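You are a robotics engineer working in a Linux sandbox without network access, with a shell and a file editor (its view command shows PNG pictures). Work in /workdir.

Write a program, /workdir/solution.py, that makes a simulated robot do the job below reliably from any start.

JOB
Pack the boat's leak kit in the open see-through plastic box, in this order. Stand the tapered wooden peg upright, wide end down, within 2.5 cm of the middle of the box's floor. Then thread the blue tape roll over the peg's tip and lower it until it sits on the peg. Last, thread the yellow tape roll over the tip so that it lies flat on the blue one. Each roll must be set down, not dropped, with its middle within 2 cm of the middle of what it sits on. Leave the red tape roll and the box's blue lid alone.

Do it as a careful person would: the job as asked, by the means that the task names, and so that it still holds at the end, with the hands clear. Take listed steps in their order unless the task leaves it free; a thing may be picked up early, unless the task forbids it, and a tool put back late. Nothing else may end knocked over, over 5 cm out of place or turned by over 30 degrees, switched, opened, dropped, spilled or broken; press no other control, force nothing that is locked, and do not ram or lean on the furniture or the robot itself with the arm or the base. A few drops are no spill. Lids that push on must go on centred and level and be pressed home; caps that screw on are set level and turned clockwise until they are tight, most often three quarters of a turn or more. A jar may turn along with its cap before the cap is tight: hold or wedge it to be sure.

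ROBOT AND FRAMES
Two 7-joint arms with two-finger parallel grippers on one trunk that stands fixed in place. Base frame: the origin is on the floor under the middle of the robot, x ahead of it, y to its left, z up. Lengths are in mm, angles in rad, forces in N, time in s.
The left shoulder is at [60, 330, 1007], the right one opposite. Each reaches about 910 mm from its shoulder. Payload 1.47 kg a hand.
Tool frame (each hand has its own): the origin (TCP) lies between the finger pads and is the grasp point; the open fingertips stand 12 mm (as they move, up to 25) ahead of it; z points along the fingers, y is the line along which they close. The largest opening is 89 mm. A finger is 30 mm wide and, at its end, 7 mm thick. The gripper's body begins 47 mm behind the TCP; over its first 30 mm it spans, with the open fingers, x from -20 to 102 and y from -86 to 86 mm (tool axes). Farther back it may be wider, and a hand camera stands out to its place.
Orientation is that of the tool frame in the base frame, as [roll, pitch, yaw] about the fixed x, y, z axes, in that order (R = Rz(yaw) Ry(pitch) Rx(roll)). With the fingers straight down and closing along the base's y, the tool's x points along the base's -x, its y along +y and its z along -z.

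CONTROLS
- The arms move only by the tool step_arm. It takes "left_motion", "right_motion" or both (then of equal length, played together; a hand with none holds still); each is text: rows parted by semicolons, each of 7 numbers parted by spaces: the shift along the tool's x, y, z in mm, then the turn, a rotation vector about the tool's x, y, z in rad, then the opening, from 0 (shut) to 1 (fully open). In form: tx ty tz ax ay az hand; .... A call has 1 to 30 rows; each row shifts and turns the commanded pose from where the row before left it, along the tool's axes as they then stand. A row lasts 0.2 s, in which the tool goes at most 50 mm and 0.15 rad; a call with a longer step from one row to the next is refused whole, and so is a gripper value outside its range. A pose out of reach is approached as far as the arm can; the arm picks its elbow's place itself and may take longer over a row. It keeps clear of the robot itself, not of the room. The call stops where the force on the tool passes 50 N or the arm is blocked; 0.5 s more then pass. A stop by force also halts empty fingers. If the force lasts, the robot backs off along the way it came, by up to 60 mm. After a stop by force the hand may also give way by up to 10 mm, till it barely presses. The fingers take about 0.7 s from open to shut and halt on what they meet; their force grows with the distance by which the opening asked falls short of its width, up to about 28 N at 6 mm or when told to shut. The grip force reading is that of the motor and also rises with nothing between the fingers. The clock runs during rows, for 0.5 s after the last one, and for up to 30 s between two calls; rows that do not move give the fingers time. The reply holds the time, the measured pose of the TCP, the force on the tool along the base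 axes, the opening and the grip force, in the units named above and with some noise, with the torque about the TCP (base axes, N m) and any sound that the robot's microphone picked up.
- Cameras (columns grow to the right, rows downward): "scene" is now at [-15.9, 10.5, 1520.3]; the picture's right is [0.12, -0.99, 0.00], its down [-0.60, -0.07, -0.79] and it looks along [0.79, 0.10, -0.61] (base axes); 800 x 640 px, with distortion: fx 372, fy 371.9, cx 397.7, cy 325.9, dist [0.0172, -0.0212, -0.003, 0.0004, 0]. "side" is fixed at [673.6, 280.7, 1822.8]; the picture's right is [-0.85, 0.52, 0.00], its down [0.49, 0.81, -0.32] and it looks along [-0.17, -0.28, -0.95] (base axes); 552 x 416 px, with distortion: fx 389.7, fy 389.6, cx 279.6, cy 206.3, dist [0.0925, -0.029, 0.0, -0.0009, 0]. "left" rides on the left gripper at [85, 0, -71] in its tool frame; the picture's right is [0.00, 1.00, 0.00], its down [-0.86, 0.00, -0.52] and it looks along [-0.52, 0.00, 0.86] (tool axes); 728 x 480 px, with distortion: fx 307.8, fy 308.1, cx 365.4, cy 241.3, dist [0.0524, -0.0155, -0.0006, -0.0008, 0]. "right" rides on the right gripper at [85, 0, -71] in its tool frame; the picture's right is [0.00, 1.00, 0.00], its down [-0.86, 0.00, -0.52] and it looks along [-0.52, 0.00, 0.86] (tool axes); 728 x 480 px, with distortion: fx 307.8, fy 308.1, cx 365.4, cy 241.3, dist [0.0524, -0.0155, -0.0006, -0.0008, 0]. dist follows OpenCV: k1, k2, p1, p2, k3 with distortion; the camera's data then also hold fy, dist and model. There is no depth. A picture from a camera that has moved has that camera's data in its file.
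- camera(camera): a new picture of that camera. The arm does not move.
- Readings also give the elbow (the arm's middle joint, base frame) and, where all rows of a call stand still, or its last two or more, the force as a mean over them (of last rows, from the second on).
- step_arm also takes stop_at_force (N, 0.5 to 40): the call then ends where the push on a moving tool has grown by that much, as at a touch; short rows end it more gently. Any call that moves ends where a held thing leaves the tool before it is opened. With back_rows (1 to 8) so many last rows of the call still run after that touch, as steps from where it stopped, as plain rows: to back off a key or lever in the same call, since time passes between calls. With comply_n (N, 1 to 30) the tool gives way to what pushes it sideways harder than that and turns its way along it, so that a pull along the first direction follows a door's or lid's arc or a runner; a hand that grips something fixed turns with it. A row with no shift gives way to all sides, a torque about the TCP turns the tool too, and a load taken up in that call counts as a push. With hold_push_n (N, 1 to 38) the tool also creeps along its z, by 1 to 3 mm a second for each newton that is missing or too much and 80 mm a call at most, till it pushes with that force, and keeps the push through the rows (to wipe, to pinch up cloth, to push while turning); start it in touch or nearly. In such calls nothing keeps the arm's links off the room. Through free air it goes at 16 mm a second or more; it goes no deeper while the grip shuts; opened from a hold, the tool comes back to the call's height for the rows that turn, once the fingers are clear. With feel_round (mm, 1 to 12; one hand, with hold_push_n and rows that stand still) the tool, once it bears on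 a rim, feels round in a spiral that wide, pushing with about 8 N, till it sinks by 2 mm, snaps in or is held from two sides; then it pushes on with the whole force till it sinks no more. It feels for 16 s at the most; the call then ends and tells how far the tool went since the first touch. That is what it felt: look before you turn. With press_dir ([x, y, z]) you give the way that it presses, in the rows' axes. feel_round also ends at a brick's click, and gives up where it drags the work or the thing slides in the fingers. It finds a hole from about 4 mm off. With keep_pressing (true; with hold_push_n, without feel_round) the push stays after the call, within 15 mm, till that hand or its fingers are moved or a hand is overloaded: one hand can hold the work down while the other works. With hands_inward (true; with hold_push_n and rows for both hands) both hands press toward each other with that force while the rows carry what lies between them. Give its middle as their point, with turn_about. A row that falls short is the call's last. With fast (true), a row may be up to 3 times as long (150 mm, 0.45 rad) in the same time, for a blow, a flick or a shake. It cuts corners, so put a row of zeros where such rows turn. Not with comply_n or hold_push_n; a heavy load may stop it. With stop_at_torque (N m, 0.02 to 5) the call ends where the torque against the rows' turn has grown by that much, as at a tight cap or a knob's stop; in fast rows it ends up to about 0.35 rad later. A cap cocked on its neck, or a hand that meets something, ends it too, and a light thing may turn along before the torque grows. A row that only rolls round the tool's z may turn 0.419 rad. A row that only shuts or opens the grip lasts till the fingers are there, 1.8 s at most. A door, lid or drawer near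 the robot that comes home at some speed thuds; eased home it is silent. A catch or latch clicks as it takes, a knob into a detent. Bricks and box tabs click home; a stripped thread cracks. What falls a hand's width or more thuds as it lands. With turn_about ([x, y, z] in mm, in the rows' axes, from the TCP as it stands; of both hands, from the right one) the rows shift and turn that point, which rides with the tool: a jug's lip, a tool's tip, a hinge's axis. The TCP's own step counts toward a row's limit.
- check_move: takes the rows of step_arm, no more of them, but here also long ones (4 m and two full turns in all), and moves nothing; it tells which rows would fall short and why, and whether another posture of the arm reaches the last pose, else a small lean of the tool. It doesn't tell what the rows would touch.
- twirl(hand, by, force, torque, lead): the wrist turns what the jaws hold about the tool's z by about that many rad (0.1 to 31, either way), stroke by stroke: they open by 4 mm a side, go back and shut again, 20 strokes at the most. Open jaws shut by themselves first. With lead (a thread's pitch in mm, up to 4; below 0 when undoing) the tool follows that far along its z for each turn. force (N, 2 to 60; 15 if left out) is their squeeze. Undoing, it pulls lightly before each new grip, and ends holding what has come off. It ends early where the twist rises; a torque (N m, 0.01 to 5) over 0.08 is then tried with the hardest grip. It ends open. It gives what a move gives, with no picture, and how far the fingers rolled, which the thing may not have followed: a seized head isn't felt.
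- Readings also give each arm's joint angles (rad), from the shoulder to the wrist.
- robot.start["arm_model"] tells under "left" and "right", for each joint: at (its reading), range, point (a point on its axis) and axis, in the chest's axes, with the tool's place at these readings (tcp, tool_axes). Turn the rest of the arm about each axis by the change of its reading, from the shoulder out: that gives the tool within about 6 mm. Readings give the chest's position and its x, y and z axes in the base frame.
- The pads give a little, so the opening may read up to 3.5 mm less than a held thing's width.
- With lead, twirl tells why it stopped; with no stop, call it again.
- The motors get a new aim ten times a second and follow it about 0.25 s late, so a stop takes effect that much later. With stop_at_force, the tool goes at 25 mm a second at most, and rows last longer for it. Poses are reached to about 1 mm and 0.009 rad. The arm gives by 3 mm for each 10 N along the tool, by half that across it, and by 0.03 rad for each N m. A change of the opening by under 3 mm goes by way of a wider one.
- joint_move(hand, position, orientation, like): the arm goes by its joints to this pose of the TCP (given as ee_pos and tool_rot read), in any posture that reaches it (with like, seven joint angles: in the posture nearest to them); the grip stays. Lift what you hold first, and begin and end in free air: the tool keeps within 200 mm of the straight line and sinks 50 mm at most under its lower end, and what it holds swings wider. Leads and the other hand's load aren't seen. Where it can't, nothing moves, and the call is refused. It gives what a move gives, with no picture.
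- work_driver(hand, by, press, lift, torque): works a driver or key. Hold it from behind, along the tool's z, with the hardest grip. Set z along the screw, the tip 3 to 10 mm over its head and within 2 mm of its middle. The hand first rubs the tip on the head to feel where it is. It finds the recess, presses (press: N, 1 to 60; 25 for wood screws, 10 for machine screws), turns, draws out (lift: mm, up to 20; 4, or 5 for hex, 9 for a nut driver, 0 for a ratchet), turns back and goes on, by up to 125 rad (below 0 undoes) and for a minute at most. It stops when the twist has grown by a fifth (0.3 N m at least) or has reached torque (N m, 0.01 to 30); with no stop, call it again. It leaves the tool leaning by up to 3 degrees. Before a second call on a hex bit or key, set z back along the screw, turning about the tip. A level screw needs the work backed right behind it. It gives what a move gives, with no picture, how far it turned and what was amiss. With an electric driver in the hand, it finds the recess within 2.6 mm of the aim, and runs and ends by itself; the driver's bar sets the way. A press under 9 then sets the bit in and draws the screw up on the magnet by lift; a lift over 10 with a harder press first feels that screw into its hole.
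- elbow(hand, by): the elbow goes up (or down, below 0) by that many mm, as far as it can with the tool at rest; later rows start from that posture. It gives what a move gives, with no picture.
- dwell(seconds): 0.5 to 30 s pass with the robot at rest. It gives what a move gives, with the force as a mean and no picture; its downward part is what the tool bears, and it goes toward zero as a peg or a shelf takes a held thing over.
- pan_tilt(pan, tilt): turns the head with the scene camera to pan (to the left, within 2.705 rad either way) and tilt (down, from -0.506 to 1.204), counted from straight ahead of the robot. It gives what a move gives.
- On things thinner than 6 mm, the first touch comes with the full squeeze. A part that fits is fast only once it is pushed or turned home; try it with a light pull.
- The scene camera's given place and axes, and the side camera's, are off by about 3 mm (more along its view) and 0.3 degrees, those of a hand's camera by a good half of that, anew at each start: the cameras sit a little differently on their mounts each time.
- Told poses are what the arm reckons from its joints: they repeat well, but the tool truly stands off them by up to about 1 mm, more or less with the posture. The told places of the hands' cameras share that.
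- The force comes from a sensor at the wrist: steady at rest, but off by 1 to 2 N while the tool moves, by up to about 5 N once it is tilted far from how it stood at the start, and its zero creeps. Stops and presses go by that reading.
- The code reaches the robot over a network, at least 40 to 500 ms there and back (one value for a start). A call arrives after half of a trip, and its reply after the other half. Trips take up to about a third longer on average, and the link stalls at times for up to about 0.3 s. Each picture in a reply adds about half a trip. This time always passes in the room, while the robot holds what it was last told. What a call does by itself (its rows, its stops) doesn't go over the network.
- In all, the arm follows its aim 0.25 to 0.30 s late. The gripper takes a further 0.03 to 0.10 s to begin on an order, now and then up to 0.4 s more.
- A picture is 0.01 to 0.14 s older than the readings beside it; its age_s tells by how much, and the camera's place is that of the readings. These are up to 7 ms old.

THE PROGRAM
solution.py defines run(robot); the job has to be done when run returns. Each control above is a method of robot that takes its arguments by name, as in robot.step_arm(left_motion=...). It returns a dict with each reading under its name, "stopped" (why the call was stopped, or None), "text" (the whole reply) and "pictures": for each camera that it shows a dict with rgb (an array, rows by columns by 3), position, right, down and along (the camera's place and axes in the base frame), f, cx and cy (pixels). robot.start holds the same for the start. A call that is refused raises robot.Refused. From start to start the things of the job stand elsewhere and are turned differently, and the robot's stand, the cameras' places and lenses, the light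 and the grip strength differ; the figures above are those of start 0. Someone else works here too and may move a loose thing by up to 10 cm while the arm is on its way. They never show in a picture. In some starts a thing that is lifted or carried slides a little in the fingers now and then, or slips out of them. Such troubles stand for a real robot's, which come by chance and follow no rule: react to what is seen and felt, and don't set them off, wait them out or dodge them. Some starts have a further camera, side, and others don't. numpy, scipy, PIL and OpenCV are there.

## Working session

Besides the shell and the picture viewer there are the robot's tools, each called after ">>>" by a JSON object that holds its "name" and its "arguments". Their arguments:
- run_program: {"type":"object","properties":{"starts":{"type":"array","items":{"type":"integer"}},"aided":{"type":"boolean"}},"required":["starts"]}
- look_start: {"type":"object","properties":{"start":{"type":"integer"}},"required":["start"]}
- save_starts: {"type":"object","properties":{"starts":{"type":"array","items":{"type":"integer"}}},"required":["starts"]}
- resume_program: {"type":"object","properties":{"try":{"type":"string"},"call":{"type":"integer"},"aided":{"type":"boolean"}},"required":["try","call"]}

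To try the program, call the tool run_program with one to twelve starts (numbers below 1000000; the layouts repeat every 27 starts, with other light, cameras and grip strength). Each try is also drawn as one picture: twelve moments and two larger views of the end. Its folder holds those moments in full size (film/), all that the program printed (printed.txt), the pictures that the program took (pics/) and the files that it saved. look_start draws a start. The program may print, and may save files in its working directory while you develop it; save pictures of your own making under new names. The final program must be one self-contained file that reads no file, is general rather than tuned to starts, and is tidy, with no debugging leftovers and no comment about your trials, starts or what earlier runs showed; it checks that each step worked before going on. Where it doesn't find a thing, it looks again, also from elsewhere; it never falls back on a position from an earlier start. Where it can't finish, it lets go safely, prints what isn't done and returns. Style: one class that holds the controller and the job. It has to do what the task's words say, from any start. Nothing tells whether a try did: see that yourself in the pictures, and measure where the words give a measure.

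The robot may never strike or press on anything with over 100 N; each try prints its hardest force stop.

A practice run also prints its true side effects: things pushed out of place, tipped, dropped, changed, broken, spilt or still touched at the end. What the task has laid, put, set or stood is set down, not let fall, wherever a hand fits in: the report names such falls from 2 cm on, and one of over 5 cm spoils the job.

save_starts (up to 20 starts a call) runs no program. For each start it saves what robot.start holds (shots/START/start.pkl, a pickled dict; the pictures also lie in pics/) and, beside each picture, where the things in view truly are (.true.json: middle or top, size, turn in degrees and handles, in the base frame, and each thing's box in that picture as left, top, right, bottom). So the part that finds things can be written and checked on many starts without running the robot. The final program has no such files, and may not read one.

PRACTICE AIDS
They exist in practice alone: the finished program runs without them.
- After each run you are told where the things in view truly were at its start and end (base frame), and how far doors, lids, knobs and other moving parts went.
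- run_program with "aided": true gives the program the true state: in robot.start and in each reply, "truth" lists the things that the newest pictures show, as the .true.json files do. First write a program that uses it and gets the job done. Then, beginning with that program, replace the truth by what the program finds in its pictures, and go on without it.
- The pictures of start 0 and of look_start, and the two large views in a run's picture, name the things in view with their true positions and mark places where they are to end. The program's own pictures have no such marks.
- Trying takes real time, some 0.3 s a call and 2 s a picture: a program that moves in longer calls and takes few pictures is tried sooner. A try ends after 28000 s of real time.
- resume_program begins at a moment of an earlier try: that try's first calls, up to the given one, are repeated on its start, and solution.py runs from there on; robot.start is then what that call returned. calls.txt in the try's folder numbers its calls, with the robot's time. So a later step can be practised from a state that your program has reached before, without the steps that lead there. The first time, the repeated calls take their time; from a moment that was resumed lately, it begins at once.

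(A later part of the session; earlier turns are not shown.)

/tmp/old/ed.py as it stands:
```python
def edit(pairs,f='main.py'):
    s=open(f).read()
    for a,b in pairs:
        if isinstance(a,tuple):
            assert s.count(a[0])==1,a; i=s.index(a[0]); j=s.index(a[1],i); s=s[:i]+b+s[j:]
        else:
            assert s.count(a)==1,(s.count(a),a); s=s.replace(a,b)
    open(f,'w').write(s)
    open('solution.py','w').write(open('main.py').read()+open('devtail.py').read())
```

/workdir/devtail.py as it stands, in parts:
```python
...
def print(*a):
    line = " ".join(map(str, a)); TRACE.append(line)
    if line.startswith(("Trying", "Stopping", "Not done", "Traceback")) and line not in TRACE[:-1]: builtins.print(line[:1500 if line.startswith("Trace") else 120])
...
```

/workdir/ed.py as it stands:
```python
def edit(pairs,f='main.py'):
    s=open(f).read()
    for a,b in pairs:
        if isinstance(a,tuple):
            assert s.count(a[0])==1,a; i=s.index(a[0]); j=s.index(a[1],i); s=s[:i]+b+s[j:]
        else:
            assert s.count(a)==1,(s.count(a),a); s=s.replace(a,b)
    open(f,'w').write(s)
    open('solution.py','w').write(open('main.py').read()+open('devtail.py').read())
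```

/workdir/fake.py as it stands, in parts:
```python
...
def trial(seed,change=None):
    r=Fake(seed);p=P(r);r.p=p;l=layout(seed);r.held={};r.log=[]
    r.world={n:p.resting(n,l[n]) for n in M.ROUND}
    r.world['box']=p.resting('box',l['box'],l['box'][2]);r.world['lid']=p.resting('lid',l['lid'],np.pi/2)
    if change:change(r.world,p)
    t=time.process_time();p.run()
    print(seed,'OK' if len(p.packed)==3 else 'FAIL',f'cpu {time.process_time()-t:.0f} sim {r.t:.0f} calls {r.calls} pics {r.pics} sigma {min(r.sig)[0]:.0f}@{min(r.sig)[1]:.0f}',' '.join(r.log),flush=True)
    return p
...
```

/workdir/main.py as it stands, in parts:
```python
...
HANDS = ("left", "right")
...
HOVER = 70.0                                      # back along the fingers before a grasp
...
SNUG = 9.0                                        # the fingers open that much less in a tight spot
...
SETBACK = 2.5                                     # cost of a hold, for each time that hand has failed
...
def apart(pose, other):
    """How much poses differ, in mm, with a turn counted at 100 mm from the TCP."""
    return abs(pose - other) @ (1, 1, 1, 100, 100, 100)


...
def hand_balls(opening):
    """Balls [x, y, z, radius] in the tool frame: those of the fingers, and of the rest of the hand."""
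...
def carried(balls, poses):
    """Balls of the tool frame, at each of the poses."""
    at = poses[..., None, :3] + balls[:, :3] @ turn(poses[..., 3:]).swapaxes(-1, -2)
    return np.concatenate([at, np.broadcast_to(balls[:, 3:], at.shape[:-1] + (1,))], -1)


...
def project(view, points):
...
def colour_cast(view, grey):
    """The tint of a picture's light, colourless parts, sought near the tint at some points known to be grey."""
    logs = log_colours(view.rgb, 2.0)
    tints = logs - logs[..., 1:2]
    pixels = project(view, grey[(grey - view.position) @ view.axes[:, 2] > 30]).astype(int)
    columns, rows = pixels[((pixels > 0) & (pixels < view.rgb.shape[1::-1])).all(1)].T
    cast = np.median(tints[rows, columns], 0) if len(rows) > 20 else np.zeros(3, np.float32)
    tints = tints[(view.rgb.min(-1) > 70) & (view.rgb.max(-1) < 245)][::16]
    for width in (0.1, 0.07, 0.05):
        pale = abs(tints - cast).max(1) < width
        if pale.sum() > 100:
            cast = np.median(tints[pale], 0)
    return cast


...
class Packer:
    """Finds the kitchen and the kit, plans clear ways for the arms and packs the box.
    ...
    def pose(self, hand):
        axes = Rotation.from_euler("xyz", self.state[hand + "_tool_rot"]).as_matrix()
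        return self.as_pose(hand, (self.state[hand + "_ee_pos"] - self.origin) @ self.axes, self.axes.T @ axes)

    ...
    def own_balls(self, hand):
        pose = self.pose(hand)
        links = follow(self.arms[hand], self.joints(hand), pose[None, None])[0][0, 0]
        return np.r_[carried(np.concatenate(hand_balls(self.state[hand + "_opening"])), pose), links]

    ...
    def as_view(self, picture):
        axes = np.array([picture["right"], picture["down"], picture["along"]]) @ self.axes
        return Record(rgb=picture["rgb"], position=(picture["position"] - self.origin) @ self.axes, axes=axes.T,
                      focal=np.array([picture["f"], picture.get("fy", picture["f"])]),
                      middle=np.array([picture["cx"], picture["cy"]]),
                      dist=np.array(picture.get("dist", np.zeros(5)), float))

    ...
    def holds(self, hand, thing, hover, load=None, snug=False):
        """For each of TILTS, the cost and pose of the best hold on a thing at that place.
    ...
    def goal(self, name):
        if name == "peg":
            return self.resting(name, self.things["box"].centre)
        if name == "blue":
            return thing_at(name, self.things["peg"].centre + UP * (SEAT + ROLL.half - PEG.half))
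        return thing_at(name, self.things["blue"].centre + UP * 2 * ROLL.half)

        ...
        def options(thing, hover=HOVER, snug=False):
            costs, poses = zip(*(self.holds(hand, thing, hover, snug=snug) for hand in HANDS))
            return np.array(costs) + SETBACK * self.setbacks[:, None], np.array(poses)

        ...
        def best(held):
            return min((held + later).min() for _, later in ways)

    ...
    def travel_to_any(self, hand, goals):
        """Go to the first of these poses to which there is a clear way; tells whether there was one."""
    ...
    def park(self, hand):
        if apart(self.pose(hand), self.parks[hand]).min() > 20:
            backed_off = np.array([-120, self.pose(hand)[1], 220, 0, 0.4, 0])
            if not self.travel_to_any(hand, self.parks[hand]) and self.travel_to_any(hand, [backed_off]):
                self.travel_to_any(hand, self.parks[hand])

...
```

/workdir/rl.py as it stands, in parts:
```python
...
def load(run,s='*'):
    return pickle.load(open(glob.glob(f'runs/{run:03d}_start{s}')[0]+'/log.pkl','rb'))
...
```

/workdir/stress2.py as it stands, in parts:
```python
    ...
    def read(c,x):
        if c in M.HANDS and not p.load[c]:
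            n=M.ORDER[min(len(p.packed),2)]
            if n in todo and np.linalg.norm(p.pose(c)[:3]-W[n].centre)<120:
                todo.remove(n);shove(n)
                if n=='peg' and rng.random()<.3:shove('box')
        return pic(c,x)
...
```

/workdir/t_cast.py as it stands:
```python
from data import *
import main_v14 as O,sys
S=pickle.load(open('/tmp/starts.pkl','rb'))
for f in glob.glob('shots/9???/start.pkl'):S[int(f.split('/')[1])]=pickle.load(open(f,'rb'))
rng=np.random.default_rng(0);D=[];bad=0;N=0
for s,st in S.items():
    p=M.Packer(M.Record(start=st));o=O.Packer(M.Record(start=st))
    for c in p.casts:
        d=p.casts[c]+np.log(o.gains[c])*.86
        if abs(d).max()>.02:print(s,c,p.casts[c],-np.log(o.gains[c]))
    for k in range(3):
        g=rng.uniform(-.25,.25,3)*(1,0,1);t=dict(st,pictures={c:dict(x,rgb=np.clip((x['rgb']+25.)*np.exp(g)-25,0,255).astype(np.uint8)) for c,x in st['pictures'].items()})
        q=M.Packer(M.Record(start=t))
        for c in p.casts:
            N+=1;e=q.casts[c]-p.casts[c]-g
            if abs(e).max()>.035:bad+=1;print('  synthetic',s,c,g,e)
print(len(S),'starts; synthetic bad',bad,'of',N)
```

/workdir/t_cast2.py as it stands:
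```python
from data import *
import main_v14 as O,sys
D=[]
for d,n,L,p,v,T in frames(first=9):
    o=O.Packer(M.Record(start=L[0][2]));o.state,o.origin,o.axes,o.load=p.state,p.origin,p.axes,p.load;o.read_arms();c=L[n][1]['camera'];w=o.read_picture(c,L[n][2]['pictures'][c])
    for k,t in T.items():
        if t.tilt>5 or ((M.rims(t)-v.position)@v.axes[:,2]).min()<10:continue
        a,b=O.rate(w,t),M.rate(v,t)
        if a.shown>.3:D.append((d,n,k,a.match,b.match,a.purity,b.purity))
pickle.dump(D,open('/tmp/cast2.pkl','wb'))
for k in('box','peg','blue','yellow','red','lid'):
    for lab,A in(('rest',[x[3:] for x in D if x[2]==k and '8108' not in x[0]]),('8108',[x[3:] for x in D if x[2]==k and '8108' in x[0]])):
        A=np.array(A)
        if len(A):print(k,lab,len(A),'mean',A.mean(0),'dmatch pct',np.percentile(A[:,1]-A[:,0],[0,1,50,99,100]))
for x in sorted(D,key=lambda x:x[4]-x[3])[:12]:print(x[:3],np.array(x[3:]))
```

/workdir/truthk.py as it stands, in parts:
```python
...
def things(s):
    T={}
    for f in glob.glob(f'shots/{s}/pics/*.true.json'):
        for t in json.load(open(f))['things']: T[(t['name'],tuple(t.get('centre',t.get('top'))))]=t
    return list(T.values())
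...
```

```bash
cd /workdir && python - <<'E'
from ed import edit
edit([
(("def log_colours(rgb, blur):","    pixels = project(view, grey["),'''def colour_cast(view, grey):
    """The tint of a picture's light, colourless parts, sought near the tint at some points known to be grey."""
    logs = np.log(cv2.blur(view.rgb.astype(np.float32), (5, 5)) + TOE)
    tints = logs - logs[..., 1:2]
'''),
("    red, green, blue = np.moveaxis(log_colours(rgb, 0.9) - cast, -1, 0)\n","""    balanced = (cv2.GaussianBlur(rgb.astype(np.float32), (0, 0), 0.9) + TOE) * np.exp(-cast) - TOE
    red, green, blue = np.moveaxis(np.log(balanced + 25), -1, 0)
"""),
("for width in (0.1, 0.07, 0.05):","for width in (0.12, 0.08, 0.05):"),
("TOUCH = 3.5 ","TOE = 14.0                                        # a colour cast scales sRGB values plus this much\nTOUCH = 3.5 "),
])
E
export OMP_NUM_THREADS=1; (python t_cast2.py > /tmp/c2.txt 2>&1; python t_cast.py > /tmp/c1.txt 2>&1) &
grep -E "^(0|1|3|4|10|15) " /tmp/f_new.txt | cut -c1-420; cat dbg.py; python - <<'E'
from fake import *
orig=M.Packer.placing;of=M.follow
def placing(s,hand,place):
    try:return orig(s,hand,place)
    except RuntimeError:
        rec=[]
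        def f(*a):
            r=of(*a);rec.append((a,r));return r
        og=s.gaps;G=[]
        def g(*a,**k):G.append(og(*a,**k));return G[-1]
        s.gaps=g;M.follow=f;s.holds(hand,place,0,s.load[hand]);M.follow=of
        (arm,q,paths),(links,strain)=rec[0];print(q)
        for k in np.argsort(paths[:,-1,3]):
            if abs(paths[k,-1,3]+.7)<1:print(np.degrees(paths[k,-1,3]).round(),strain[k,10:].round(),G[0][k].round())
        raise SystemExit
M.Packer.placing=placing
op=M.Packer.plan
def plan(s,n):
    r=op(s,n);print(n,r.hand,np.degrees(r.grasp[3:]),r.later.round(),s.holds(r.hand,s.goal(n),0)[1][:,3].round(1));return r
M.Packer.plan=plan
trial(0)
E
wait; cat /tmp/c2.txt; grep -v "synthetic.*side" /tmp/c1.txt
```

```text
0 FAIL cpu 65 sim 273 calls 156 pics 60 sigma 49@150 L pick peg h-40 t40 put [ 62. 113.  41.] h-10 t40; R pick blue h30 t40 put [ 62. 113.  51.] h-0 t40; L pick yellow h-20 t45 put [200. 560.   9.] h-10 t45; L pick yellow h-10 t45 put [200. 560.   9.] h-10 t45; L pick yellow h-10 t45 put [200. 560.   9.] h-10 t45; L pick yellow h-10 t45 put [200. 560.   9.] h-10 t45; L pick yellow h-10 t45 put [200. 560.   9.] h-10 t
1 OK cpu 14 sim 102 calls 46 pics 20 sigma 35@129 R pick peg h-40 t40 put [ 80. 108.  41.] h0 t40; R pick blue h40 t40 put [ 80. 108.  51.] h0 t40; L pick yellow h-10 t45 put [ 80. 108.  69.] h-20 t45;
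3 OK cpu 17 sim 106 calls 47 pics 21 sigma 38@78 L pick peg h-40 t40 put [ 71. 173.  41.] h10 t40; L pick blue h-0 t40 put [ 71. 173.  51.] h10 t40; L pick yellow h-30 t45 put [ 71. 173.  69.] h-80 t45;
4 OK cpu 14 sim 104 calls 47 pics 20 sigma 64@129 R pick peg h-20 t35 put [ 80. 108.  41.] h0 t35; R pick blue h40 t40 put [ 80. 108.  51.] h-0 t40; L pick yellow h-0 t45 put [ 80. 108.  69.] h-20 t45;
10 OK cpu 14 sim 108 calls 46 pics 20 sigma 34@78 R pick peg h30 t40 put [78. 63. 41.] h-90 t40; L pick blue h-10 t45 put [78. 63. 51.] h-60 t45; L pick yellow h-10 t50 put [78. 63. 69.] h-70 t50;
15 OK cpu 21 sim 120 calls 50 pics 20 sigma 50@78 L pick peg h-10 t35 put [ 80. 108.  41.] h-0 t35; R pick blue h200 t-30 put [ 80. 108.  51.] h170 t-30; L pick yellow h-0 t45 put [ 80. 108.  69.] h-20 t45;
from fake import *
def setup(seed):
    r=Fake(seed);p=P(r);r.p=p;l=layout(seed);r.held={};r.log=[]
    r.world={n:p.resting(n,l[n]) for n in M.ROUND}
    r.world['box']=p.resting('box',l['box'],l['box'][2]);r.world['lid']=p.resting('lid',l['lid'],np.pi/2)
    p.find_kitchen();p.read_arms();p.choose_parks();p.survey(['box','peg']);return p
def table(p,thing,hover=M.HOVER):
    for h in M.HANDS:
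        c,ps=p.holds(h,thing,hover);print(' ',h,' '.join(f't{np.degrees(t):.0f}/h{np.degrees(q[3]):.0f}:{x:.1f}' for t,x,q in zip(M.TILTS,c,ps) if x<1000))
if __name__=='__main__':
    p=setup(18);print(p.parks,[a.points[0] for a in p.arms.values()]);table(p,p.things['peg']);table(p,*p.goal('peg'),0);print(p.plan('peg'))
    p=setup(21);print(p.parks,[a.points[0] for a in p.arms.values()]);p.things['peg']=p.goal('peg')[0];p.packed=['peg'];table(p,p.things['blue']);table(p,*p.goal('blue'),0);print([s.centre for s in p.stopovers('blue',[None])])
def why(p,hand,poses,load=None,opening=None):
    links,strain=M.follow(p.arms[hand],p.joints(hand),poses[None])
    opening=opening or p.opening[hand] or p.state[hand+'_opening'];load=p.load[hand]
    tool=np.concatenate(list(M.hand_balls(opening))+([M.thing_balls(load)] if load else []))
    b=np.r_[M.carried(tool,poses[-1]),links[0,-1]];out=[]
    for k,B in enumerate([M.COUNTER,*M.FIXTURES]):
        g=M.block_distance(b[:,:3],B)-b[:,3];out.append((g.min().round(),f'fix{k-1}',g.argmin()-len(tool)))
    for n,t in p.things.items():
        g=M.thing_distance(b[:,:3],t)-b[:,3];out.append((g.min().round(),n,g.argmin()-len(tool)))
    print('   strain',strain[0,-1].round(1),strain.max().round(1),'gap',p.gaps(hand,poses[None,-1:],links[:,-1:],opening,load=load).round(),[(float(a),b,int(c)) for a,b,c in sorted(out)[:3]])
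def watch():
    old=M.Packer.route
    def route(p,hand,goal):
        r=old(p,hand,goal)
        if r is not None:return r
        else:
            print('  route fail',hand,p.pose(hand),goal);why(p,hand,p.pose(hand)[None]);why(p,hand,np.linspace(p.pose(hand),goal,40))
    M.Packer.route=route
peg left [-40.  40.  -0.] [2003. 1266. 1187.   16.   12. 1200. 1306. 1636. 2647. 2667. 1652. 1643. 1318. 1198.    2.    1.    1.    2.    3.    4. 1007. 1009. 1010. 1012. 1017. 1022. 2003. 2003. 2003. 2003. 2003.] [ 0.  -3.3 -3.7 -3.3 -3.7 -3.5 -3.8 -2.3 -1.9 -3.   2.1  1.4 -0.7 -0.3 -0.5 -0.3 -0.2 -0.2 -0.2 -0.2 -0.5 -1.6 -1.6 -1.6 -1.6 -1.6  0.  -3.1 -3.1 -3.1 -3.1]
blue right [30. 40. -0.] [2003. 1262. 1184.   15.    9.    6.    5.    4.    4.    9.    4.    2.    1.    1.    1.    0.    0.    0.    0.    1.    3.    4. 1006. 1010. 1014. 1018. 2003. 2003. 2003. 2003. 2003.] [ 0.   3.1  3.1  3.   2.8  2.8  0.9  0.9  0.9  2.6 -0.7  0.   0.2  0.2  0.2  0.2 -0.  -0.  -0.   0.  -0.2 -0.   0.   0.  -0.  -0.   0.   3.1  3.1  3.1  3.1]
yellow left [-20.  45.  -0.] [2003. 1262.  180.   16.   10. 1107. 1295. 2417. 1433. 1476. 1504. 1488. 1281. 1085.    1.    0.    0.    0.    0.    0.    1.    1.    2.    4.    5. 1009. 2003. 2003. 2003. 2003. 2003.] [-0.   1.6 -3.7 -3.3  2.3 -3.8  2.3  2.3 -3.8 -3.5 -3.3 -3.  -0.7 -0.7 -0.5 -0.5 -0.5 -0.3 -0.3 -0.3 -0.3 -0.3 -0.3 -0.3 -0.3 -0.2 -0.  -3.1 -3.1 -3.1 -3.1]
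[ 2.56 -0.79 -2.29  1.57 -0.86  0.3   0.26]
-90.0 [   9. 1096. 1089. 1091. 1090. 1090. 1090. 1090. 1096. 1102. 1108.] [ 7.  7.  7.  7.  8.  9. 10.]
-80.0 [   7. 1057. 1058. 1058. 1057. 1057. 1057. 1056. 1059. 1063. 1068.] [14. 14. 14. 14. 19. 27. 33.]
-70.0 [   8. 1056. 1056. 1055. 1054. 1054. 1053. 1052. 1052. 1053. 1055.] [14. 14. 14. 14. 19. 28. 38.]
-60.0 [1032. 1091. 1083. 1082. 1080. 1078. 1076. 1074. 1069. 1068. 1066.] [15. 15. 15. 15. 21. 29. 39.]
-50.0 [1097. 1140. 1128. 1124. 1117. 1112. 1108. 1103. 1095. 1090. 1087.] [17. 17. 17. 17. 24. 31. 40.]
-40.0 [1152. 1186. 1167. 1158. 1147. 1139. 1131. 1125. 1115. 1110. 1106.] [19. 19. 19. 19. 27. 34. 43.]
-30.0 [1187. 1217. 1193. 1182. 1169. 1160. 1152. 1146. 1138. 1134. 1130.] [22. 22. 22. 22. 30. 38. 46.]
-20.0 [1213. 1244. 1218. 1210. 1195. 1189. 1180. 1175. 1169. 1167. 1165.] [25. 25. 25. 25. 34. 42. 48.]
-10.0 [1240. 1277. 1250. 1247. 1230. 1228. 1217. 1216. 1211. 1212. 1211.] [18. 18. 18. 18. 22. 25. 22.]
0.0 [1273. 1317. 1290. 1294. 1271. 1279. 1261. 1269. 1258. 1268. 1261.] [-1. -1. -1. -1. -1. -5. -7.]
10.0 [1312. 1360. 1341. 1345. 1327. 1334. 1317. 1327. 1314. 1330. 1317.] [-22. -22. -22. -22. -29. -34. -38.]
box rest 595 mean [0.59 0.59 0.89 0.89] dmatch pct [-0.02 -0.    0.    0.    0.  ]
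box 8108 7 mean [-0.58  0.64 -0.73  0.95] dmatch pct [-0.    0.04  1.16  1.97  1.97]
peg rest 697 mean [0.71 0.7  0.83 0.83] dmatch pct [-0.16 -0.12 -0.    0.05  0.2 ]
peg 8108 25 mean [0.6  0.89 0.66 0.97] dmatch pct [-0.19 -0.18 -0.01  1.11  1.17]
blue rest 748 mean [0.68 0.68 0.77 0.77] dmatch pct [-0.04 -0.02  0.    0.02  0.04]
blue 8108 20 mean [0.39 0.76 0.43 0.8 ] dmatch pct [0.01 0.01 0.07 1.29 1.3 ]
yellow rest 695 mean [0.84 0.84 0.95 0.95] dmatch pct [-0.03 -0.02 -0.    0.01  0.03]
yellow 8108 20 mean [0.44 0.89 0.29 0.98] dmatch pct [-0.02 -0.02 -0.    1.56  1.57]
red rest 481 mean [0.77 0.77 0.88 0.88] dmatch pct [-0.02 -0.01  0.    0.02  0.02]
red 8108 14 mean [0.83 0.82 0.96 0.95] dmatch pct [-0.04 -0.04 -0.01  0.01  0.02]
lid rest 189 mean [0.57 0.57 0.88 0.88] dmatch pct [-0.01 -0.01  0.    0.01  0.02]
lid 8108 9 mean [0.36 0.76 0.3  0.97] dmatch pct [0.   0.   0.01 1.3  1.31]
('024_start8108', 27, 'peg') [0.94 0.75 0.96 0.85]
('024_start8108', 32, 'peg') [0.86 0.68 0.99 0.89]
('009_start21', 58, 'peg') [0.38 0.22 0.61 0.4 ]
('009_start5', 42, 'peg') [0.54 0.39 0.78 0.61]
('009_start5', 20, 'peg') [0.54 0.39 0.77 0.63]
('009_start5', 18, 'peg') [0.57 0.43 0.78 0.65]
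('024_start8115', 63, 'peg') [0.57 0.43 0.83 0.75]
('022_start5401', 38, 'peg') [0.58 0.45 0.84 0.74]
('012_start1022', 56, 'peg') [0.72 0.6  0.92 0.88]
('009_start2', 38, 'peg') [0.37 0.25 0.75 0.59]
('009_start4', 39, 'peg') [0.75 0.63 0.92 0.87]
('012_start1023', 42, 'peg') [0.44 0.34 0.67 0.54]
  synthetic 21 left [ 0.21  0.   -0.24] [ 0.02  0.   -0.14]
  synthetic 21 left [-0.18  0.    0.19] [-0.01  0.   -0.1 ]
20 side [ 0.07  0.   -0.11] [ 0.06 -0.   -0.09]
  synthetic 48 left [-0.13  0.    0.07] [-0.    0.   -0.11]
8108 right [ 0.27  0.   -0.18] [-0. -0. -0.]
8108 side [ 0.07  0.   -0.11] [ 0.06 -0.   -0.06]
9009 side [-0.02  0.   -0.07] [-0.03 -0.   -0.05]
  synthetic 9012 left [ 0.17 -0.    0.12] [0.01 0.   0.11]
88 starts; synthetic bad 25 of 1056
```

```bash
cd /workdir && python - <<'E'
from ed import edit
edit([
("for width in (0.12, 0.08, 0.05):","for width in (0.08, 0.05):"),
("self.parks, self.parked_balls = {}, {}","self.parks = {}"),
('''skip=(), load=None, alone=False):
        """The least distance from hand, load and arm to anything else, at each pose.

        For a hand that will work alone, the other arm counts as parked.
        """
''','''skip=(), load=None):
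        """The least distance from hand, load and arm to anything else, at each pose."""
'''),
("""        partner = HANDS[hand == "left"]
        other = self.parked_balls[partner] if alone else self.own_balls(partner)
""","""        other = self.own_balls(HANDS[hand == "left"])
"""),
("shape.opening - SNUG * snug, skip, alone=True)","shape.opening - SNUG * snug, skip)"),
("""            self.parks[hand], self.parked_balls[hand] = poses[np.argsort(costs)[:8:2]], balls[costs.argmin()]
""","""            self.parks[hand] = poses[np.argsort(costs)[:8:2]]
"""),
("carried(np.concatenate(hand_balls(89)), poses), links], 1)","carried(hand_balls(89)[1], poses), links], 1)"),
("""            return np.array(costs) + SETBACK * self.setbacks[:, None], np.array(poses)
""","""            return np.array(costs) + handicap, np.array(poses)
"""),
("return stopover, held + best(held) + 4","return stopover, held - handicap + best(held) + 4"),
("""        thing = self.things[name]
        costs, grasps = options(thing)
""","""        thing, handicap = self.things[name], SETBACK * self.setbacks[:, None]
        costs, grasps = options(thing)
"""),
('''        """A plan for a thing; the arms come in another posture if they start from their parks."""
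        plan = self.plan(name)
''','''        """A plan for a thing; parked arms leave each other more room, and come in another posture."""
        plan = self.plan(name)
        if plan and plan.snug and self.park(HANDS[plan.hand == "left"]):
            plan = self.plan(name)
'''),
("""    def park(self, hand):
        if apart(self.pose(hand), self.parks[hand]).min() > 20:
            backed_off = np.array([-120, self.pose(hand)[1], 220, 0, 0.4, 0])
            if not self.travel_to_any(hand, self.parks[hand]) and self.travel_to_any(hand, [backed_off]):
                self.travel_to_any(hand, self.parks[hand])
""",'''    def park(self, hand):
        """Take an arm out of the way; tells whether it had to go."""
        if apart(self.pose(hand), self.parks[hand]).min() < 20:
            return False
        backed_off = np.array([-120, self.pose(hand)[1], 220, 0, 0.4, 0])
        if not self.travel_to_any(hand, self.parks[hand]) and self.travel_to_any(hand, [backed_off]):
            self.travel_to_any(hand, self.parks[hand])
        return True
'''),
('''        """Put the load on a free spot, or else where it was taken."""
''','''        """Put the load on a free spot, best one that the other hand reaches too, or else where it was taken."""
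'''),
("""        costs = [self.holds(hand, place, HOVER, self.load[hand])[0][0] for place in places]
""","""        costs = [self.holds(hand, place, HOVER, self.load[hand])[0][0]
                 + min(self.holds(HANDS[hand == "left"], place, HOVER)[0].min(), 6) for place in places]
"""),
])
E
cat > /tmp/sum.sh <<'E'
awk '{n=gsub(/pick/,"pick"); if ($2=="OK"||$2=="FAIL") printf "%s %s cpu %s %s picks %d; ", $1,$2,$4,$12,n; else print}' $@
E
export OMP_NUM_THREADS=1; (python t_cast.py > /tmp/c1.txt 2>&1; python fake.py $(seq 16 26) > /tmp/f_b.txt 2>&1) &
python fake.py $(seq 0 15) > /tmp/f_a.txt 2>&1; wait; sh /tmp/sum.sh /tmp/f_a.txt /tmp/f_b.txt; echo;  grep -v "synthetic.*side" /tmp/c1.txt
```

```text
0 OK cpu 20 33@57 picks 4; 1 OK cpu 20 22@78 picks 4; 2 OK cpu 11 37@89 picks 3; 3 OK cpu 18 26@36 picks 4; 4 OK cpu 20 20@78 picks 4; 5 OK cpu 19 30@57 picks 4; 6 OK cpu 18 34@29 picks 4; 7 OK cpu 11 31@66 picks 3; 8 OK cpu 14 73@29 picks 3; 9 OK cpu 19 22@78 picks 4; 10 OK cpu 27 25@36 picks 5; 11 OK cpu 21 26@49 picks 4; 12 OK cpu 18 23@29 picks 4; 13 OK cpu 19 42@29 picks 4; 14 OK cpu 18 32@29 picks 4; 15 OK cpu 29 45@57 picks 5; 16 OK cpu 17 28@29 picks 4; 17 OK cpu 24 34@78 picks 4; 18 OK cpu 25 26@89 picks 5; 19 OK cpu 10 45@48 picks 3; 20 OK cpu 19 25@78 picks 4; 21 OK cpu 18 39@61 picks 4; 22 OK cpu 11 24@88 picks 3; 23 OK cpu 16 32@89 picks 4; 24 OK cpu 18 25@78 picks 4; 25 OK cpu 13 28@122 picks 3; 26 OK cpu 21 34@78 picks 4; 
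  synthetic 21 left [ 0.21  0.   -0.24] [ 0.02  0.   -0.14]
25 side [ 0.04  0.   -0.07] [ 0.03 -0.   -0.04]
6 side [ 0.04  0.   -0.08] [ 0.02 -0.   -0.  ]
20 side [ 0.09  0.   -0.16] [ 0.06 -0.   -0.09]
  synthetic 48 left [-0.2  -0.   -0.05] [-0.01  0.   -0.11]
  synthetic 48 left [ 0.11 -0.   -0.07] [ 0.01  0.   -0.12]
3248 side [-0.01  0.   -0.06] [-0.02 -0.   -0.03]
8108 right [ 0.27  0.   -0.18] [-0. -0. -0.]
8108 side [ 0.09  0.   -0.14] [ 0.06 -0.   -0.06]
9001 side [ 0.04  0.   -0.05] [ 0.04 -0.   -0.03]
9009 side [-0.02  0.   -0.09] [-0.03 -0.   -0.05]
9012 left [ 0.04  0.   -0.03] [ 0.02 -0.   -0.15]
  synthetic 9012 left [-0.19  0.   -0.12] [-0.03  0.   -0.12]
9017 side [ 0.05  0.   -0.07] [ 0.04 -0.   -0.05]
88 starts; synthetic bad 37 of 1056
```

```bash
cd /workdir && python - <<'E'
from ed import edit
edit([
("def colour_cast(view, grey):","def colour_cast(view, grey, doubt):"),
("sought near the tint at some points known to be grey.","sought within doubt of the tint at some grey points."),
("""    for width in (0.08, 0.05):
        pale = abs(tints - cast).max(1) < width
""","""    for share in (1.0, 0.7, 0.4):
        pale = abs(tints - cast).max(1) < share * doubt
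"""),
("""        self.casts = {camera: colour_cast(self.as_view(shot), body) for camera, shot in robot.start["pictures"].items()}
""","""        self.casts = {camera: colour_cast(self.as_view(picture), body, 0.05 if camera in HANDS else 0.12)
                      for camera, picture in robot.start["pictures"].items()}
"""),
])
E
export OMP_NUM_THREADS=1; grep "^18 " /tmp/f_b.txt /tmp/f_old.txt | cut -c1-500; cp /tmp/s_a.txt /tmp/s_v14.txt; (python t_cast2.py > /tmp/c2.txt 2>&1) & python t_cast.py | grep -v "synthetic.*side"; wait; head -16 /tmp/c2.txt; (nohup python stress2.py $(seq 0 79) > /tmp/s_a.txt 2>&1 &); (nohup python stress2.py $(seq 80 159) > /tmp/s_b.txt 2>&1 &)
```

```text
/tmp/f_b.txt:18 OK cpu 25 sim 152 calls 74 pics 26 sigma 26@89 R pick peg h-10 t55 put [ 60. 460.  37.] h40 t55; R pick peg h46 t35 put [ 57. 148.  41.] h-0 t35; R pick blue h-20 t45 put [ 57. 148.  51.] h0 t45; L pick yellow h-0 t45 put [ 60. 440.   9.] h-0 t45; R pick yellow h43 t45 put [ 57. 148.  69.] h20 t45;
/tmp/f_old.txt:18 OK cpu 14 sim 120 calls 60 pics 23 sigma 12@29 R pick peg h-10 t45 put [ 57. 148.  41.] h0 t45; R pick blue h-20 t45 put [ 57. 148.  51.] h-0 t45; L pick yellow h-0 t45 put [ 60. 440.   9.] h-10 t45; R pick yellow h48 t45 put [ 57. 148.  69.] h20 t45;
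  synthetic 3 right [ 0.07 -0.   -0.23] [ 0.01  0.   -0.04]
  synthetic 39 left [ 0.22  0.   -0.25] [ 0.02  0.   -0.14]
  synthetic 23 left [-0.1  -0.   -0.24] [ 0.    0.   -0.14]
  synthetic 33 right [ 0.09 -0.   -0.18] [ 0.01  0.   -0.12]
  synthetic 17 left [ 0.15 -0.   -0.22] [ 0.01  0.   -0.14]
  synthetic 17 left [-0.05 -0.   -0.2 ] [ 0.    0.   -0.14]
35 right [-0.02  0.    0.05] [-0.01 -0.    0.03]
  synthetic 21 right [ 0.21  0.   -0.24] [ 0.09  0.   -0.05]
  synthetic 21 left [ 0.21  0.   -0.24] [ 0.02  0.   -0.14]
  synthetic 2 right [-0.24  0.   -0.24] [-0.07  0.   -0.1 ]
  synthetic 2 left [-0.24  0.   -0.24] [-0.08  0.   -0.12]
  synthetic 29 left [ 0.25 -0.   -0.16] [ 0.02  0.   -0.07]
  synthetic 7 left [-0.16 -0.   -0.22] [-0.01  0.   -0.12]
  synthetic 0 left [ 0.13  0.   -0.19] [ 0.01  0.   -0.14]
20 side [ 0.07  0.   -0.11] [ 0.06 -0.   -0.09]
  synthetic 10 left [ 0.25  0.   -0.01] [ 0.02  0.   -0.05]
  synthetic 40 left [-0.12 -0.   -0.24] [-0.02  0.   -0.12]
  synthetic 1013 left [ 0.01 -0.   -0.23] [ 0.01  0.   -0.13]
  synthetic 1023 right [-0.01 -0.   -0.17] [ 0.01  0.   -0.12]
  synthetic 3250 right [-0.04  0.   -0.21] [ 0.01  0.   -0.13]
  synthetic 5414 left [-0.17  0.   -0.24] [-0.    0.   -0.13]
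8108 right [ 0.27  0.   -0.18] [-0. -0. -0.]
8108 side [ 0.07  0.   -0.1 ] [ 0.06 -0.   -0.06]
  synthetic 8115 right [-0.19  0.   -0.25] [-0.01  0.   -0.14]
  synthetic 8115 left [-0.19  0.   -0.25] [-0.06  0.   -0.1 ]
9012 left [ 0.05  0.   -0.03] [ 0.02 -0.   -0.15]
  synthetic 9012 left [-0.19  0.   -0.12] [-0.04  0.   -0.12]
  synthetic 9012 left [-0.13  0.    0.13] [-0.04  0.    0.03]
88 starts; synthetic bad 45 of 1056
box rest 595 mean [0.59 0.59 0.89 0.89] dmatch pct [-0.02 -0.   -0.    0.    0.  ]
box 8108 7 mean [-0.58  0.64 -0.73  0.95] dmatch pct [-0.    0.04  1.16  1.97  1.97]
peg rest 697 mean [0.71 0.71 0.83 0.83] dmatch pct [-0.17 -0.11 -0.    0.06  0.22]
peg 8108 25 mean [0.6  0.89 0.66 0.97] dmatch pct [-0.19 -0.19 -0.01  1.11  1.17]
blue rest 748 mean [0.68 0.68 0.77 0.77] dmatch pct [-0.04 -0.02  0.    0.02  0.04]
blue 8108 20 mean [0.39 0.76 0.43 0.8 ] dmatch pct [0.01 0.01 0.07 1.29 1.31]
yellow rest 695 mean [0.84 0.84 0.95 0.95] dmatch pct [-0.02 -0.02 -0.    0.01  0.03]
yellow 8108 20 mean [0.44 0.89 0.29 0.98] dmatch pct [-0.02 -0.02 -0.    1.56  1.57]
red rest 481 mean [0.77 0.77 0.88 0.88] dmatch pct [-0.02 -0.01  0.    0.02  0.02]
red 8108 14 mean [0.83 0.82 0.96 0.95] dmatch pct [-0.04 -0.04 -0.01  0.01  0.02]
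lid rest 189 mean [0.57 0.57 0.88 0.88] dmatch pct [-0.02 -0.01  0.    0.01  0.02]
lid 8108 9 mean [0.36 0.76 0.3  0.96] dmatch pct [0.   0.   0.01 1.3  1.31]
('024_start8108', 27, 'peg') [0.94 0.75 0.96 0.85]
('024_start8108', 32, 'peg') [0.86 0.68 0.99 0.89]
('009_start21', 58, 'peg') [0.38 0.21 0.61 0.38]
('009_start5', 42, 'peg') [0.54 0.41 0.78 0.64]
```

>>> {"name": "run_program", "arguments": {"starts": [8108,9012,8118,8115], "aided": true}}

```text
start 8108: the program ran to its end; ended at 159 s after 69 calls; force stops 0; side effects: none; picture: runs/026_start8108/film.png
truly, at the start (base frame, mm): softwood bung middle [477.0, -368.0, 947.0], turned 143.0 degrees; blue box top [401.0, -497.0, 914.0], turned -122.0 degrees; insulating tape roll middle [757.0, -343.0, 919.0], turned 108.0 degrees; insulating tape roll middle [645.0, -254.0, 919.0], turned -123.0 degrees; upper basket key middle [475.0, -566.0, 1180.0], slid to -0.0 (shut 0.0, open 3.0); lower basket key middle [475.0, -566.0, 1070.0], slid to -0.0 (shut 0.0, open 3.0); upper air fryer drawer middle [624.0, -522.0, 1179.0], slid to 0.0 (shut 0.0, open 220.0); air fryer heat dial middle [466.0, -558.0, 985.0], turned to 140.0 degrees (shut 0.0, open 210.0); food box middle [401.0, -497.0, 944.0], turned -122.0 degrees; potato middle [603.0, -617.0, 1327.0], turned -105.0 degrees; lower air fryer drawer middle [624.0, -522.0, 995.0], slid to 0.0 (shut 0.0, open 220.0); terracotta dish middle [667.0, -610.0, 1312.0], turned -135.0 degrees; air fryer middle [677.0, -620.0, 1102.0], turned -135.0 degrees; potato middle [663.0, -677.0, 1327.0], turned -75.0 degrees; onion middle [738.0, -596.0, 1340.0], turned -135.0 degrees
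truly, at the end (base frame, mm): softwood bung middle [404.0, -495.0, 951.0], turned 133.0 degrees; blue box top [401.0, -497.0, 914.0], turned -122.0 degrees; insulating tape roll middle [404.0, -495.0, 961.0], turned 118.0 degrees; insulating tape roll middle [405.0, -494.0, 979.0], turned 146.0 degrees; microwave door middle [116.0, -815.0, 1222.0], turned to 0.0 degrees (shut 0.0, open 100.0); mug cupboard door middle [31.0, -809.0, 874.0], turned to 0.0 degrees (shut 0.0, open 100.0); microwave turntable middle [238.0, -948.0, 1119.0], turned to 0.0 degrees (shut 0.0, open 90.0)
truly, parts that move: upper basket key slides from 0 (shut) to 3 (open) mm: -0 at the start, -0 to -0 on the way, -0 at the end; lower basket key slides from 0 (shut) to 3 (open) mm: -0 at the start, -0 to -0 on the way, -0 at the end; upper air fryer drawer slides from 0 (shut) to 220 (open) mm: 0 at the start, 0 to 0 on the way, 0 at the end; air fryer heat dial turns from 0 (shut) to 210 (open) degrees: 140 at the start, 140 to 140 on the way, 140 at the end; lower air fryer drawer slides from 0 (shut) to 220 (open) mm: 0 at the start, 0 to 0 on the way, 0 at the end; microwave door turns from 0 (shut) to 100 (open) degrees: 0 at the start, 0 to 0 on the way, 0 at the end; mug cupboard door turns from 0 (shut) to 100 (open) degrees: 0 at the start, 0 to 0 on the way, 0 at the end; microwave stop button slides from 0 (shut) to 2 (open) mm: -0 at the start, -0 to -0 on the way, -0 at the end

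start 9012: the program ran to its end; ended at 201 s after 86 calls; force stops 0; side effects: none; picture: runs/026_start9012/film.png
truly, at the start (base frame, mm): softwood bung middle [720.0, 260.0, 947.0], turned 23.0 degrees; blue box top [873.0, -103.0, 914.0], turned -45.0 degrees; insulating tape roll middle [709.0, 52.0, 919.0], turned -67.0 degrees; insulating tape roll middle [636.0, 279.0, 919.0], turned -146.0 degrees; lid middle [438.0, 410.0, 915.0], turned -45.0 degrees; insulating tape roll middle [516.0, 233.0, 919.0], turned -45.0 degrees; flat cheese box middle [587.0, 700.0, 1134.0], turned -40.0 degrees; flat cheese box middle [580.0, 707.0, 1105.0], turned -45.0 degrees; bread bin lid middle [555.0, 711.0, 1066.0], turned -45.0 degrees
truly, at the end (base frame, mm): softwood bung middle [871.0, -101.0, 951.0], turned 44.0 degrees; blue box top [873.0, -103.0, 914.0], turned -45.0 degrees; insulating tape roll middle [871.0, -101.0, 961.0], turned -57.0 degrees; insulating tape roll middle [872.0, -100.0, 979.0], turned -167.0 degrees; lid middle [438.0, 410.0, 915.0], turned -45.0 degrees; flat cheese box middle [587.0, 700.0, 1134.0], turned -40.0 degrees; flat cheese box middle [580.0, 707.0, 1105.0], turned -45.0 degrees; bread bin lid middle [555.0, 711.0, 1066.0], turned -45.0 degrees; insulating tape roll middle [516.0, 233.0, 919.0], turned -45.0 degrees; bread bin middle [566.0, 721.0, 978.0], turned -45.0 degrees; slate board middle [559.0, 714.0, 913.0], turned -45.0 degrees
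truly, parts that move: lower basket key slides from 0 (shut) to 3 (open) mm: -0 at the start, -0 to -0 on the way, -0 at the end; upper basket key slides from 0 (shut) to 3 (open) mm: -0 at the start, -0 to -0 on the way, -0 at the end; air fryer heat dial turns from 0 (shut) to 210 (open) degrees: 140 at the start, 140 to 140 on the way, 140 at the end; upper air fryer drawer slides from 0 (shut) to 220 (open) mm: 0 at the start, 0 to 0 on the way, 0 at the end; lower air fryer drawer slides from 0 (shut) to 220 (open) mm: 0 at the start, 0 to 0 on the way, 0 at the end; dry goods drawer slides from 0 (shut) to 450 (open) mm: 0 at the start, 0 to 0 on the way, 0 at the end

start 8118: the program ran to its end; ended at 246 s after 110 calls; force stops 0; side effects: none; picture: runs/026_start8118/film.png
truly, at the start (base frame, mm): softwood bung middle [739.0, -162.0, 947.0], turned -164.0 degrees; blue box top [622.0, -100.0, 914.0], turned -93.0 degrees; insulating tape roll middle [673.0, 113.0, 919.0], turned 31.0 degrees; insulating tape roll middle [726.0, 272.0, 919.0], turned -7.0 degrees; microwave stop button middle [642.0, -717.0, 1120.0], slid to -0.0 (shut 0.0, open 2.0); microwave door middle [658.0, -494.0, 1222.0], turned to 0.0 degrees (shut 0.0, open 100.0); microwave start button middle [642.0, -761.0, 1120.0], slid to -0.0 (shut 0.0, open 2.0); insulating tape roll middle [630.0, 350.0, 919.0], turned -90.0 degrees; food box middle [622.0, -100.0, 944.0], turned -93.0 degrees; mug cupboard door middle [594.0, -550.0, 874.0], turned to 0.0 degrees (shut 0.0, open 100.0); upper basket key middle [736.0, -65.0, 1180.0], slid to -0.0 (shut 0.0, open 3.0); lower basket key middle [736.0, -65.0, 1070.0], slid to -0.0 (shut 0.0, open 3.0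); air fryer heat dial middle [724.0, -65.0, 985.0], turned to 140.0 degrees (shut 0.0, open 210.0)
truly, at the end (base frame, mm): softwood bung middle [625.0, -99.0, 951.0], turned -164.0 degrees; blue box top [622.0, -100.0, 914.0], turned -93.0 degrees; insulating tape roll middle [625.0, -99.0, 961.0], turned 45.0 degrees; insulating tape roll middle [626.0, -98.0, 979.0], turned -45.0 degrees; insulating tape roll middle [630.0, 350.0, 919.0], turned -90.0 degrees; food box middle [622.0, -100.0, 944.0], turned -93.0 degrees; upper basket key middle [736.0, -65.0, 1180.0], slid to -0.0 (shut 0.0, open 3.0); lower basket key middle [736.0, -65.0, 1070.0], slid to -0.0 (shut 0.0, open 3.0); microwave door middle [658.0, -494.0, 1222.0], turned to 0.0 degrees (shut 0.0, open 100.0); air fryer heat dial middle [724.0, -65.0, 985.0], turned to 140.0 degrees (shut 0.0, open 210.0); lid middle [700.0, 530.0, 915.0], turned -90.0 degrees
truly, parts that move: microwave stop button slides from 0 (shut) to 2 (open) mm: -0 at the start, -0 to -0 on the way, -0 at the end; microwave door turns from 0 (shut) to 100 (open) degrees: 0 at the start, 0 to 0 on the way, 0 at the end; microwave start button slides from 0 (shut) to 2 (open) mm: -0 at the start, -0 to -0 on the way, -0 at the end; mug cupboard door turns from 0 (shut) to 100 (open) degrees: 0 at the start, 0 to 0 on the way, 0 at the end; upper basket key slides from 0 (shut) to 3 (open) mm: -0 at the start, -0 to -0 on the way, -0 at the end; lower basket key slides from 0 (shut) to 3 (open) mm: -0 at the start, -0 to -0 on the way, -0 at the end; air fryer heat dial turns from 0 (shut) to 210 (open) degrees: 140 at the start, 140 to 140 on the way, 140 at the end; upper air fryer drawer slides from 0 (shut) to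 220 (open) mm: 0 at the start, 0 to 0 on the way, 0 at the end

start 8115: the program ran to its end; ended at 268 s after 104 calls; force stops 0; side effects: none; picture: runs/026_start8115/film.png
truly, at the start (base frame, mm): softwood bung middle [769.0, 269.0, 947.0], turned 22.0 degrees; blue box top [645.0, -140.0, 914.0], turned -90.0 degrees; insulating tape roll middle [670.0, 47.0, 919.0], turned -36.0 degrees; insulating tape roll middle [791.0, 368.0, 919.0], turned -51.0 degrees; upper basket key middle [736.0, -65.0, 1180.0], slid to -0.0 (shut 0.0, open 3.0); lower basket key middle [736.0, -65.0, 1070.0], slid to -0.0 (shut 0.0, open 3.0); food box middle [645.0, -140.0, 944.0], turned -90.0 degrees
truly, at the end (base frame, mm): softwood bung middle [647.0, -137.0, 951.0], turned 21.0 degrees; blue box top [645.0, -140.0, 914.0], turned -90.0 degrees; insulating tape roll middle [647.0, -137.0, 961.0], turned 17.0 degrees; insulating tape roll middle [647.0, -137.0, 979.0], turned -98.0 degrees; insulating tape roll middle [630.0, 350.0, 919.0], turned -90.0 degrees; food box middle [645.0, -140.0, 944.0], turned -90.0 degrees; upper basket key middle [736.0, -65.0, 1180.0], slid to -0.0 (shut 0.0, open 3.0); microwave door middle [658.0, -494.0, 1222.0], turned to 0.0 degrees (shut 0.0, open 100.0); lower basket key middle [736.0, -65.0, 1070.0], slid to -0.0 (shut 0.0, open 3.0); air fryer heat dial middle [724.0, -65.0, 985.0], turned to 140.0 degrees (shut 0.0, open 210.0); lid middle [700.0, 530.0, 915.0], turned -90.0 degrees
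truly, parts that move: upper basket key slides from 0 (shut) to 3 (open) mm: -0 at the start, -0 to -0 on the way, -0 at the end; lower basket key slides from 0 (shut) to 3 (open) mm: -0 at the start, -0 to -0 on the way, -0 at the end; microwave door turns from 0 (shut) to 100 (open) degrees: 0 at the start, 0 to 0 on the way, 0 at the end; air fryer heat dial turns from 0 (shut) to 210 (open) degrees: 140 at the start, 140 to 140 on the way, 140 at the end; upper air fryer drawer slides from 0 (shut) to 220 (open) mm: 0 at the start, 0 to 0 on the way, 0 at the end; lower air fryer drawer slides from 0 (shut) to 220 (open) mm: 0 at the start, 0 to 0 on the way, 0 at the end; dry goods drawer slides from 0 (shut) to 450 (open) mm: 0 at the start, 0 to 0 on the way, 0 at the end; mug cupboard door turns from 0 (shut) to 100 (open) degrees: 0 at the start, 0 to 0 on the way, 0 at the end
Trying again: the blue is not between the fingers
```

```bash
cd /workdir && python - <<'E'
from ed import edit
edit([
("    cast = np.median(tints[rows, columns], 0) if","    cast = guess = np.median(tints[rows, columns], 0) if"),
("        pale = abs(tints - cast).max(1) < share * doubt\n","        pale = np.maximum(abs(tints - guess), abs(tints - cast) / share).max(1) < doubt\n"),
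])
s=open('t_cast.py').read().replace("(x['rgb']+25.)*np.exp(g)-25","(x['rgb']+14.)*np.exp(g)-13.5").replace("*.86","*.92")
open('t_cast.py','w').write(s)
E
export OMP_NUM_THREADS=1; python t_cast.py; python t_dist.py 'runs/026*'; grep -v "^detect" runs/026_start8115/trace.txt | grep -B7 "not between" | cut -c1-150
```

```text
35 right [-0.02  0.    0.05] [-0.01 -0.    0.03]
  synthetic 6 side [ 0.16 -0.    0.16] [ 0.02  0.   -0.08]
  synthetic 22 side [-0.2   0.   -0.15] [ 0.01  0.   -0.04]
  synthetic 22 side [ 0.15 -0.    0.24] [ 0.01  0.   -0.04]
  synthetic 22 side [-0.16  0.    0.15] [ 0.02  0.   -0.04]
20 side [ 0.07  0.   -0.11] [ 0.06 -0.   -0.09]
  synthetic 4 side [-0.19  0.   -0.11] [ 0.02  0.   -0.06]
  synthetic 4 side [-0.15  0.    0.03] [ 0.03  0.   -0.06]
  synthetic 1016 side [ 0.12 -0.   -0.04] [-0.16  0.    0.07]
  synthetic 1016 side [-0.05 -0.    0.22] [ 0.02  0.   -0.09]
  synthetic 1016 side [-0.2  -0.   -0.09] [0.17 0.   0.12]
  synthetic 1021 side [-0.16  0.    0.02] [ 0.02  0.   -0.04]
  synthetic 1021 side [ 0.09  0.   -0.2 ] [ 0.02  0.   -0.04]
  synthetic 3255 side [ 0.11 -0.    0.25] [ 0.01  0.   -0.07]
8108 right [ 0.27  0.   -0.18] [-0. -0. -0.]
8108 side [ 0.07  0.   -0.1 ] [ 0.06 -0.   -0.06]
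  synthetic 8108 side [ 0.13 -0.    0.1 ] [ 0.01  0.   -0.04]
  synthetic 8108 side [-0.25  0.    0.09] [ 0.02  0.   -0.04]
9012 left [ 0.05  0.   -0.03] [ 0.02 -0.   -0.15]
  synthetic 9012 left [ 0.17 -0.    0.12] [-0.04  0.   -0.01]
  synthetic 9012 side [ 0.17 -0.    0.12] [ 0.01  0.   -0.05]
88 starts; synthetic bad 16 of 1056
026_start8108 | #8 peg moved [34. 42.  0.] tilt 0 | #10 peg moved [25. 30.  0.] tilt 0 | #18 peg slid [ 1. -3.  0.] tilt 0
026_start8115 | #37 blue moved [-49. -30.   0.] tilt 0 | #55 blue slid [ 1. -3. -0.] tilt 0 | #76 yellow slid [2. 2. 0.] tilt 0 | #92 yellow slid [-0. -2.  0.] tilt 0
026_start8118
026_start9012 | #19 peg slid [-1. -3. -1.] tilt 1 | #35 peg slid [ 1. -2.  1.] tilt 0
route(left, [ 80.75 270.65  92.35  -2.44  -0.44  -0.  ]) -> [array([ 80.75, 270.65,  92.35,  -2.44,  -0.44,  -0.  ])]  [0.0s]
  #33 t98 l 7r [ 81.4 271.3  91.8] [-140.  -25.   -0.] F[-0.3, -0.1, -0.3] op69.6 g0.1   
  #34 camera left
  #35 t101 l 5r [ 86.5 277.8  73.5] [-140.  -25.    0.] F[-0.2, -0.1, -0.1] op69.6 g0.0 6.0  
  #36 t105 l 13r [102.6 290.5  28.7] [-140.  -25.    0.] F[-0.3, -0.3, -0.2] op69.6 g0.0 6.0  
  #37 camera left
  #38 t108 l 6r [ 79.4 271.3  92.4] [-140.  -25.   -0.] F[-0.2, -0.1, -0.4] op69.6 g0.1   
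Trying again: the blue is not between the fingers
```

```bash
cd /workdir && cp main.py main_v15.py && cp main.py solution.py && while pgrep -f "python stress2" >/dev/null; do sleep 10; [ $(cat /tmp/s_a.txt /tmp/s_b.txt | wc -l) -ge 160 ] && break; done; cat /tmp/s_a.txt /tmp/s_b.txt | wc -l; cat /tmp/s_a.txt /tmp/s_b.txt | grep -vE "OK.*retries 0 short 0" | cut -c1-230; cat /tmp/s_a.txt /tmp/s_b.txt | grep -oE "sigma [0-9]+@[0-9]+" | sort -k2 -n | head -5
```

```text
33
2 lay 2 OK cpu 32 picks 3 retries 1 short 0 sigma 26@29 ['peg->[ 58. 271.  38.]', 'box->[ 83. 144.  34.]'] ['the right arm has no clear way']
82 lay 2 OK cpu 59 picks 5 retries 2 short 0 sigma 27@29 ['blue->[ 37. 508.   9.]'] ['the hand has no room to set the yellow down', 'the right arm has no clear way']
sigma 14@127
sigma 20@78
sigma 22@78
sigma 22@78
sigma 22@78
```

```bash
cd /workdir && for i in $(seq 1 400); do [ $(cat /tmp/s_a.txt /tmp/s_b.txt | wc -l) -ge 160 ] && break; sleep 10; done; cat /tmp/s_a.txt /tmp/s_b.txt | wc -l; cat /tmp/s_a.txt /tmp/s_b.txt | grep -vE "OK.*retries 0 short 0" | cut -c1-230; cat /tmp/s_a.txt /tmp/s_b.txt | grep -oE "sigma [0-9]+@[0-9]+" | sort -k2 -n | head -5
```

```text
Still running in the background as job /tmp/bash_jobs.1000/2282ad330a2a (pid 9084).
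```

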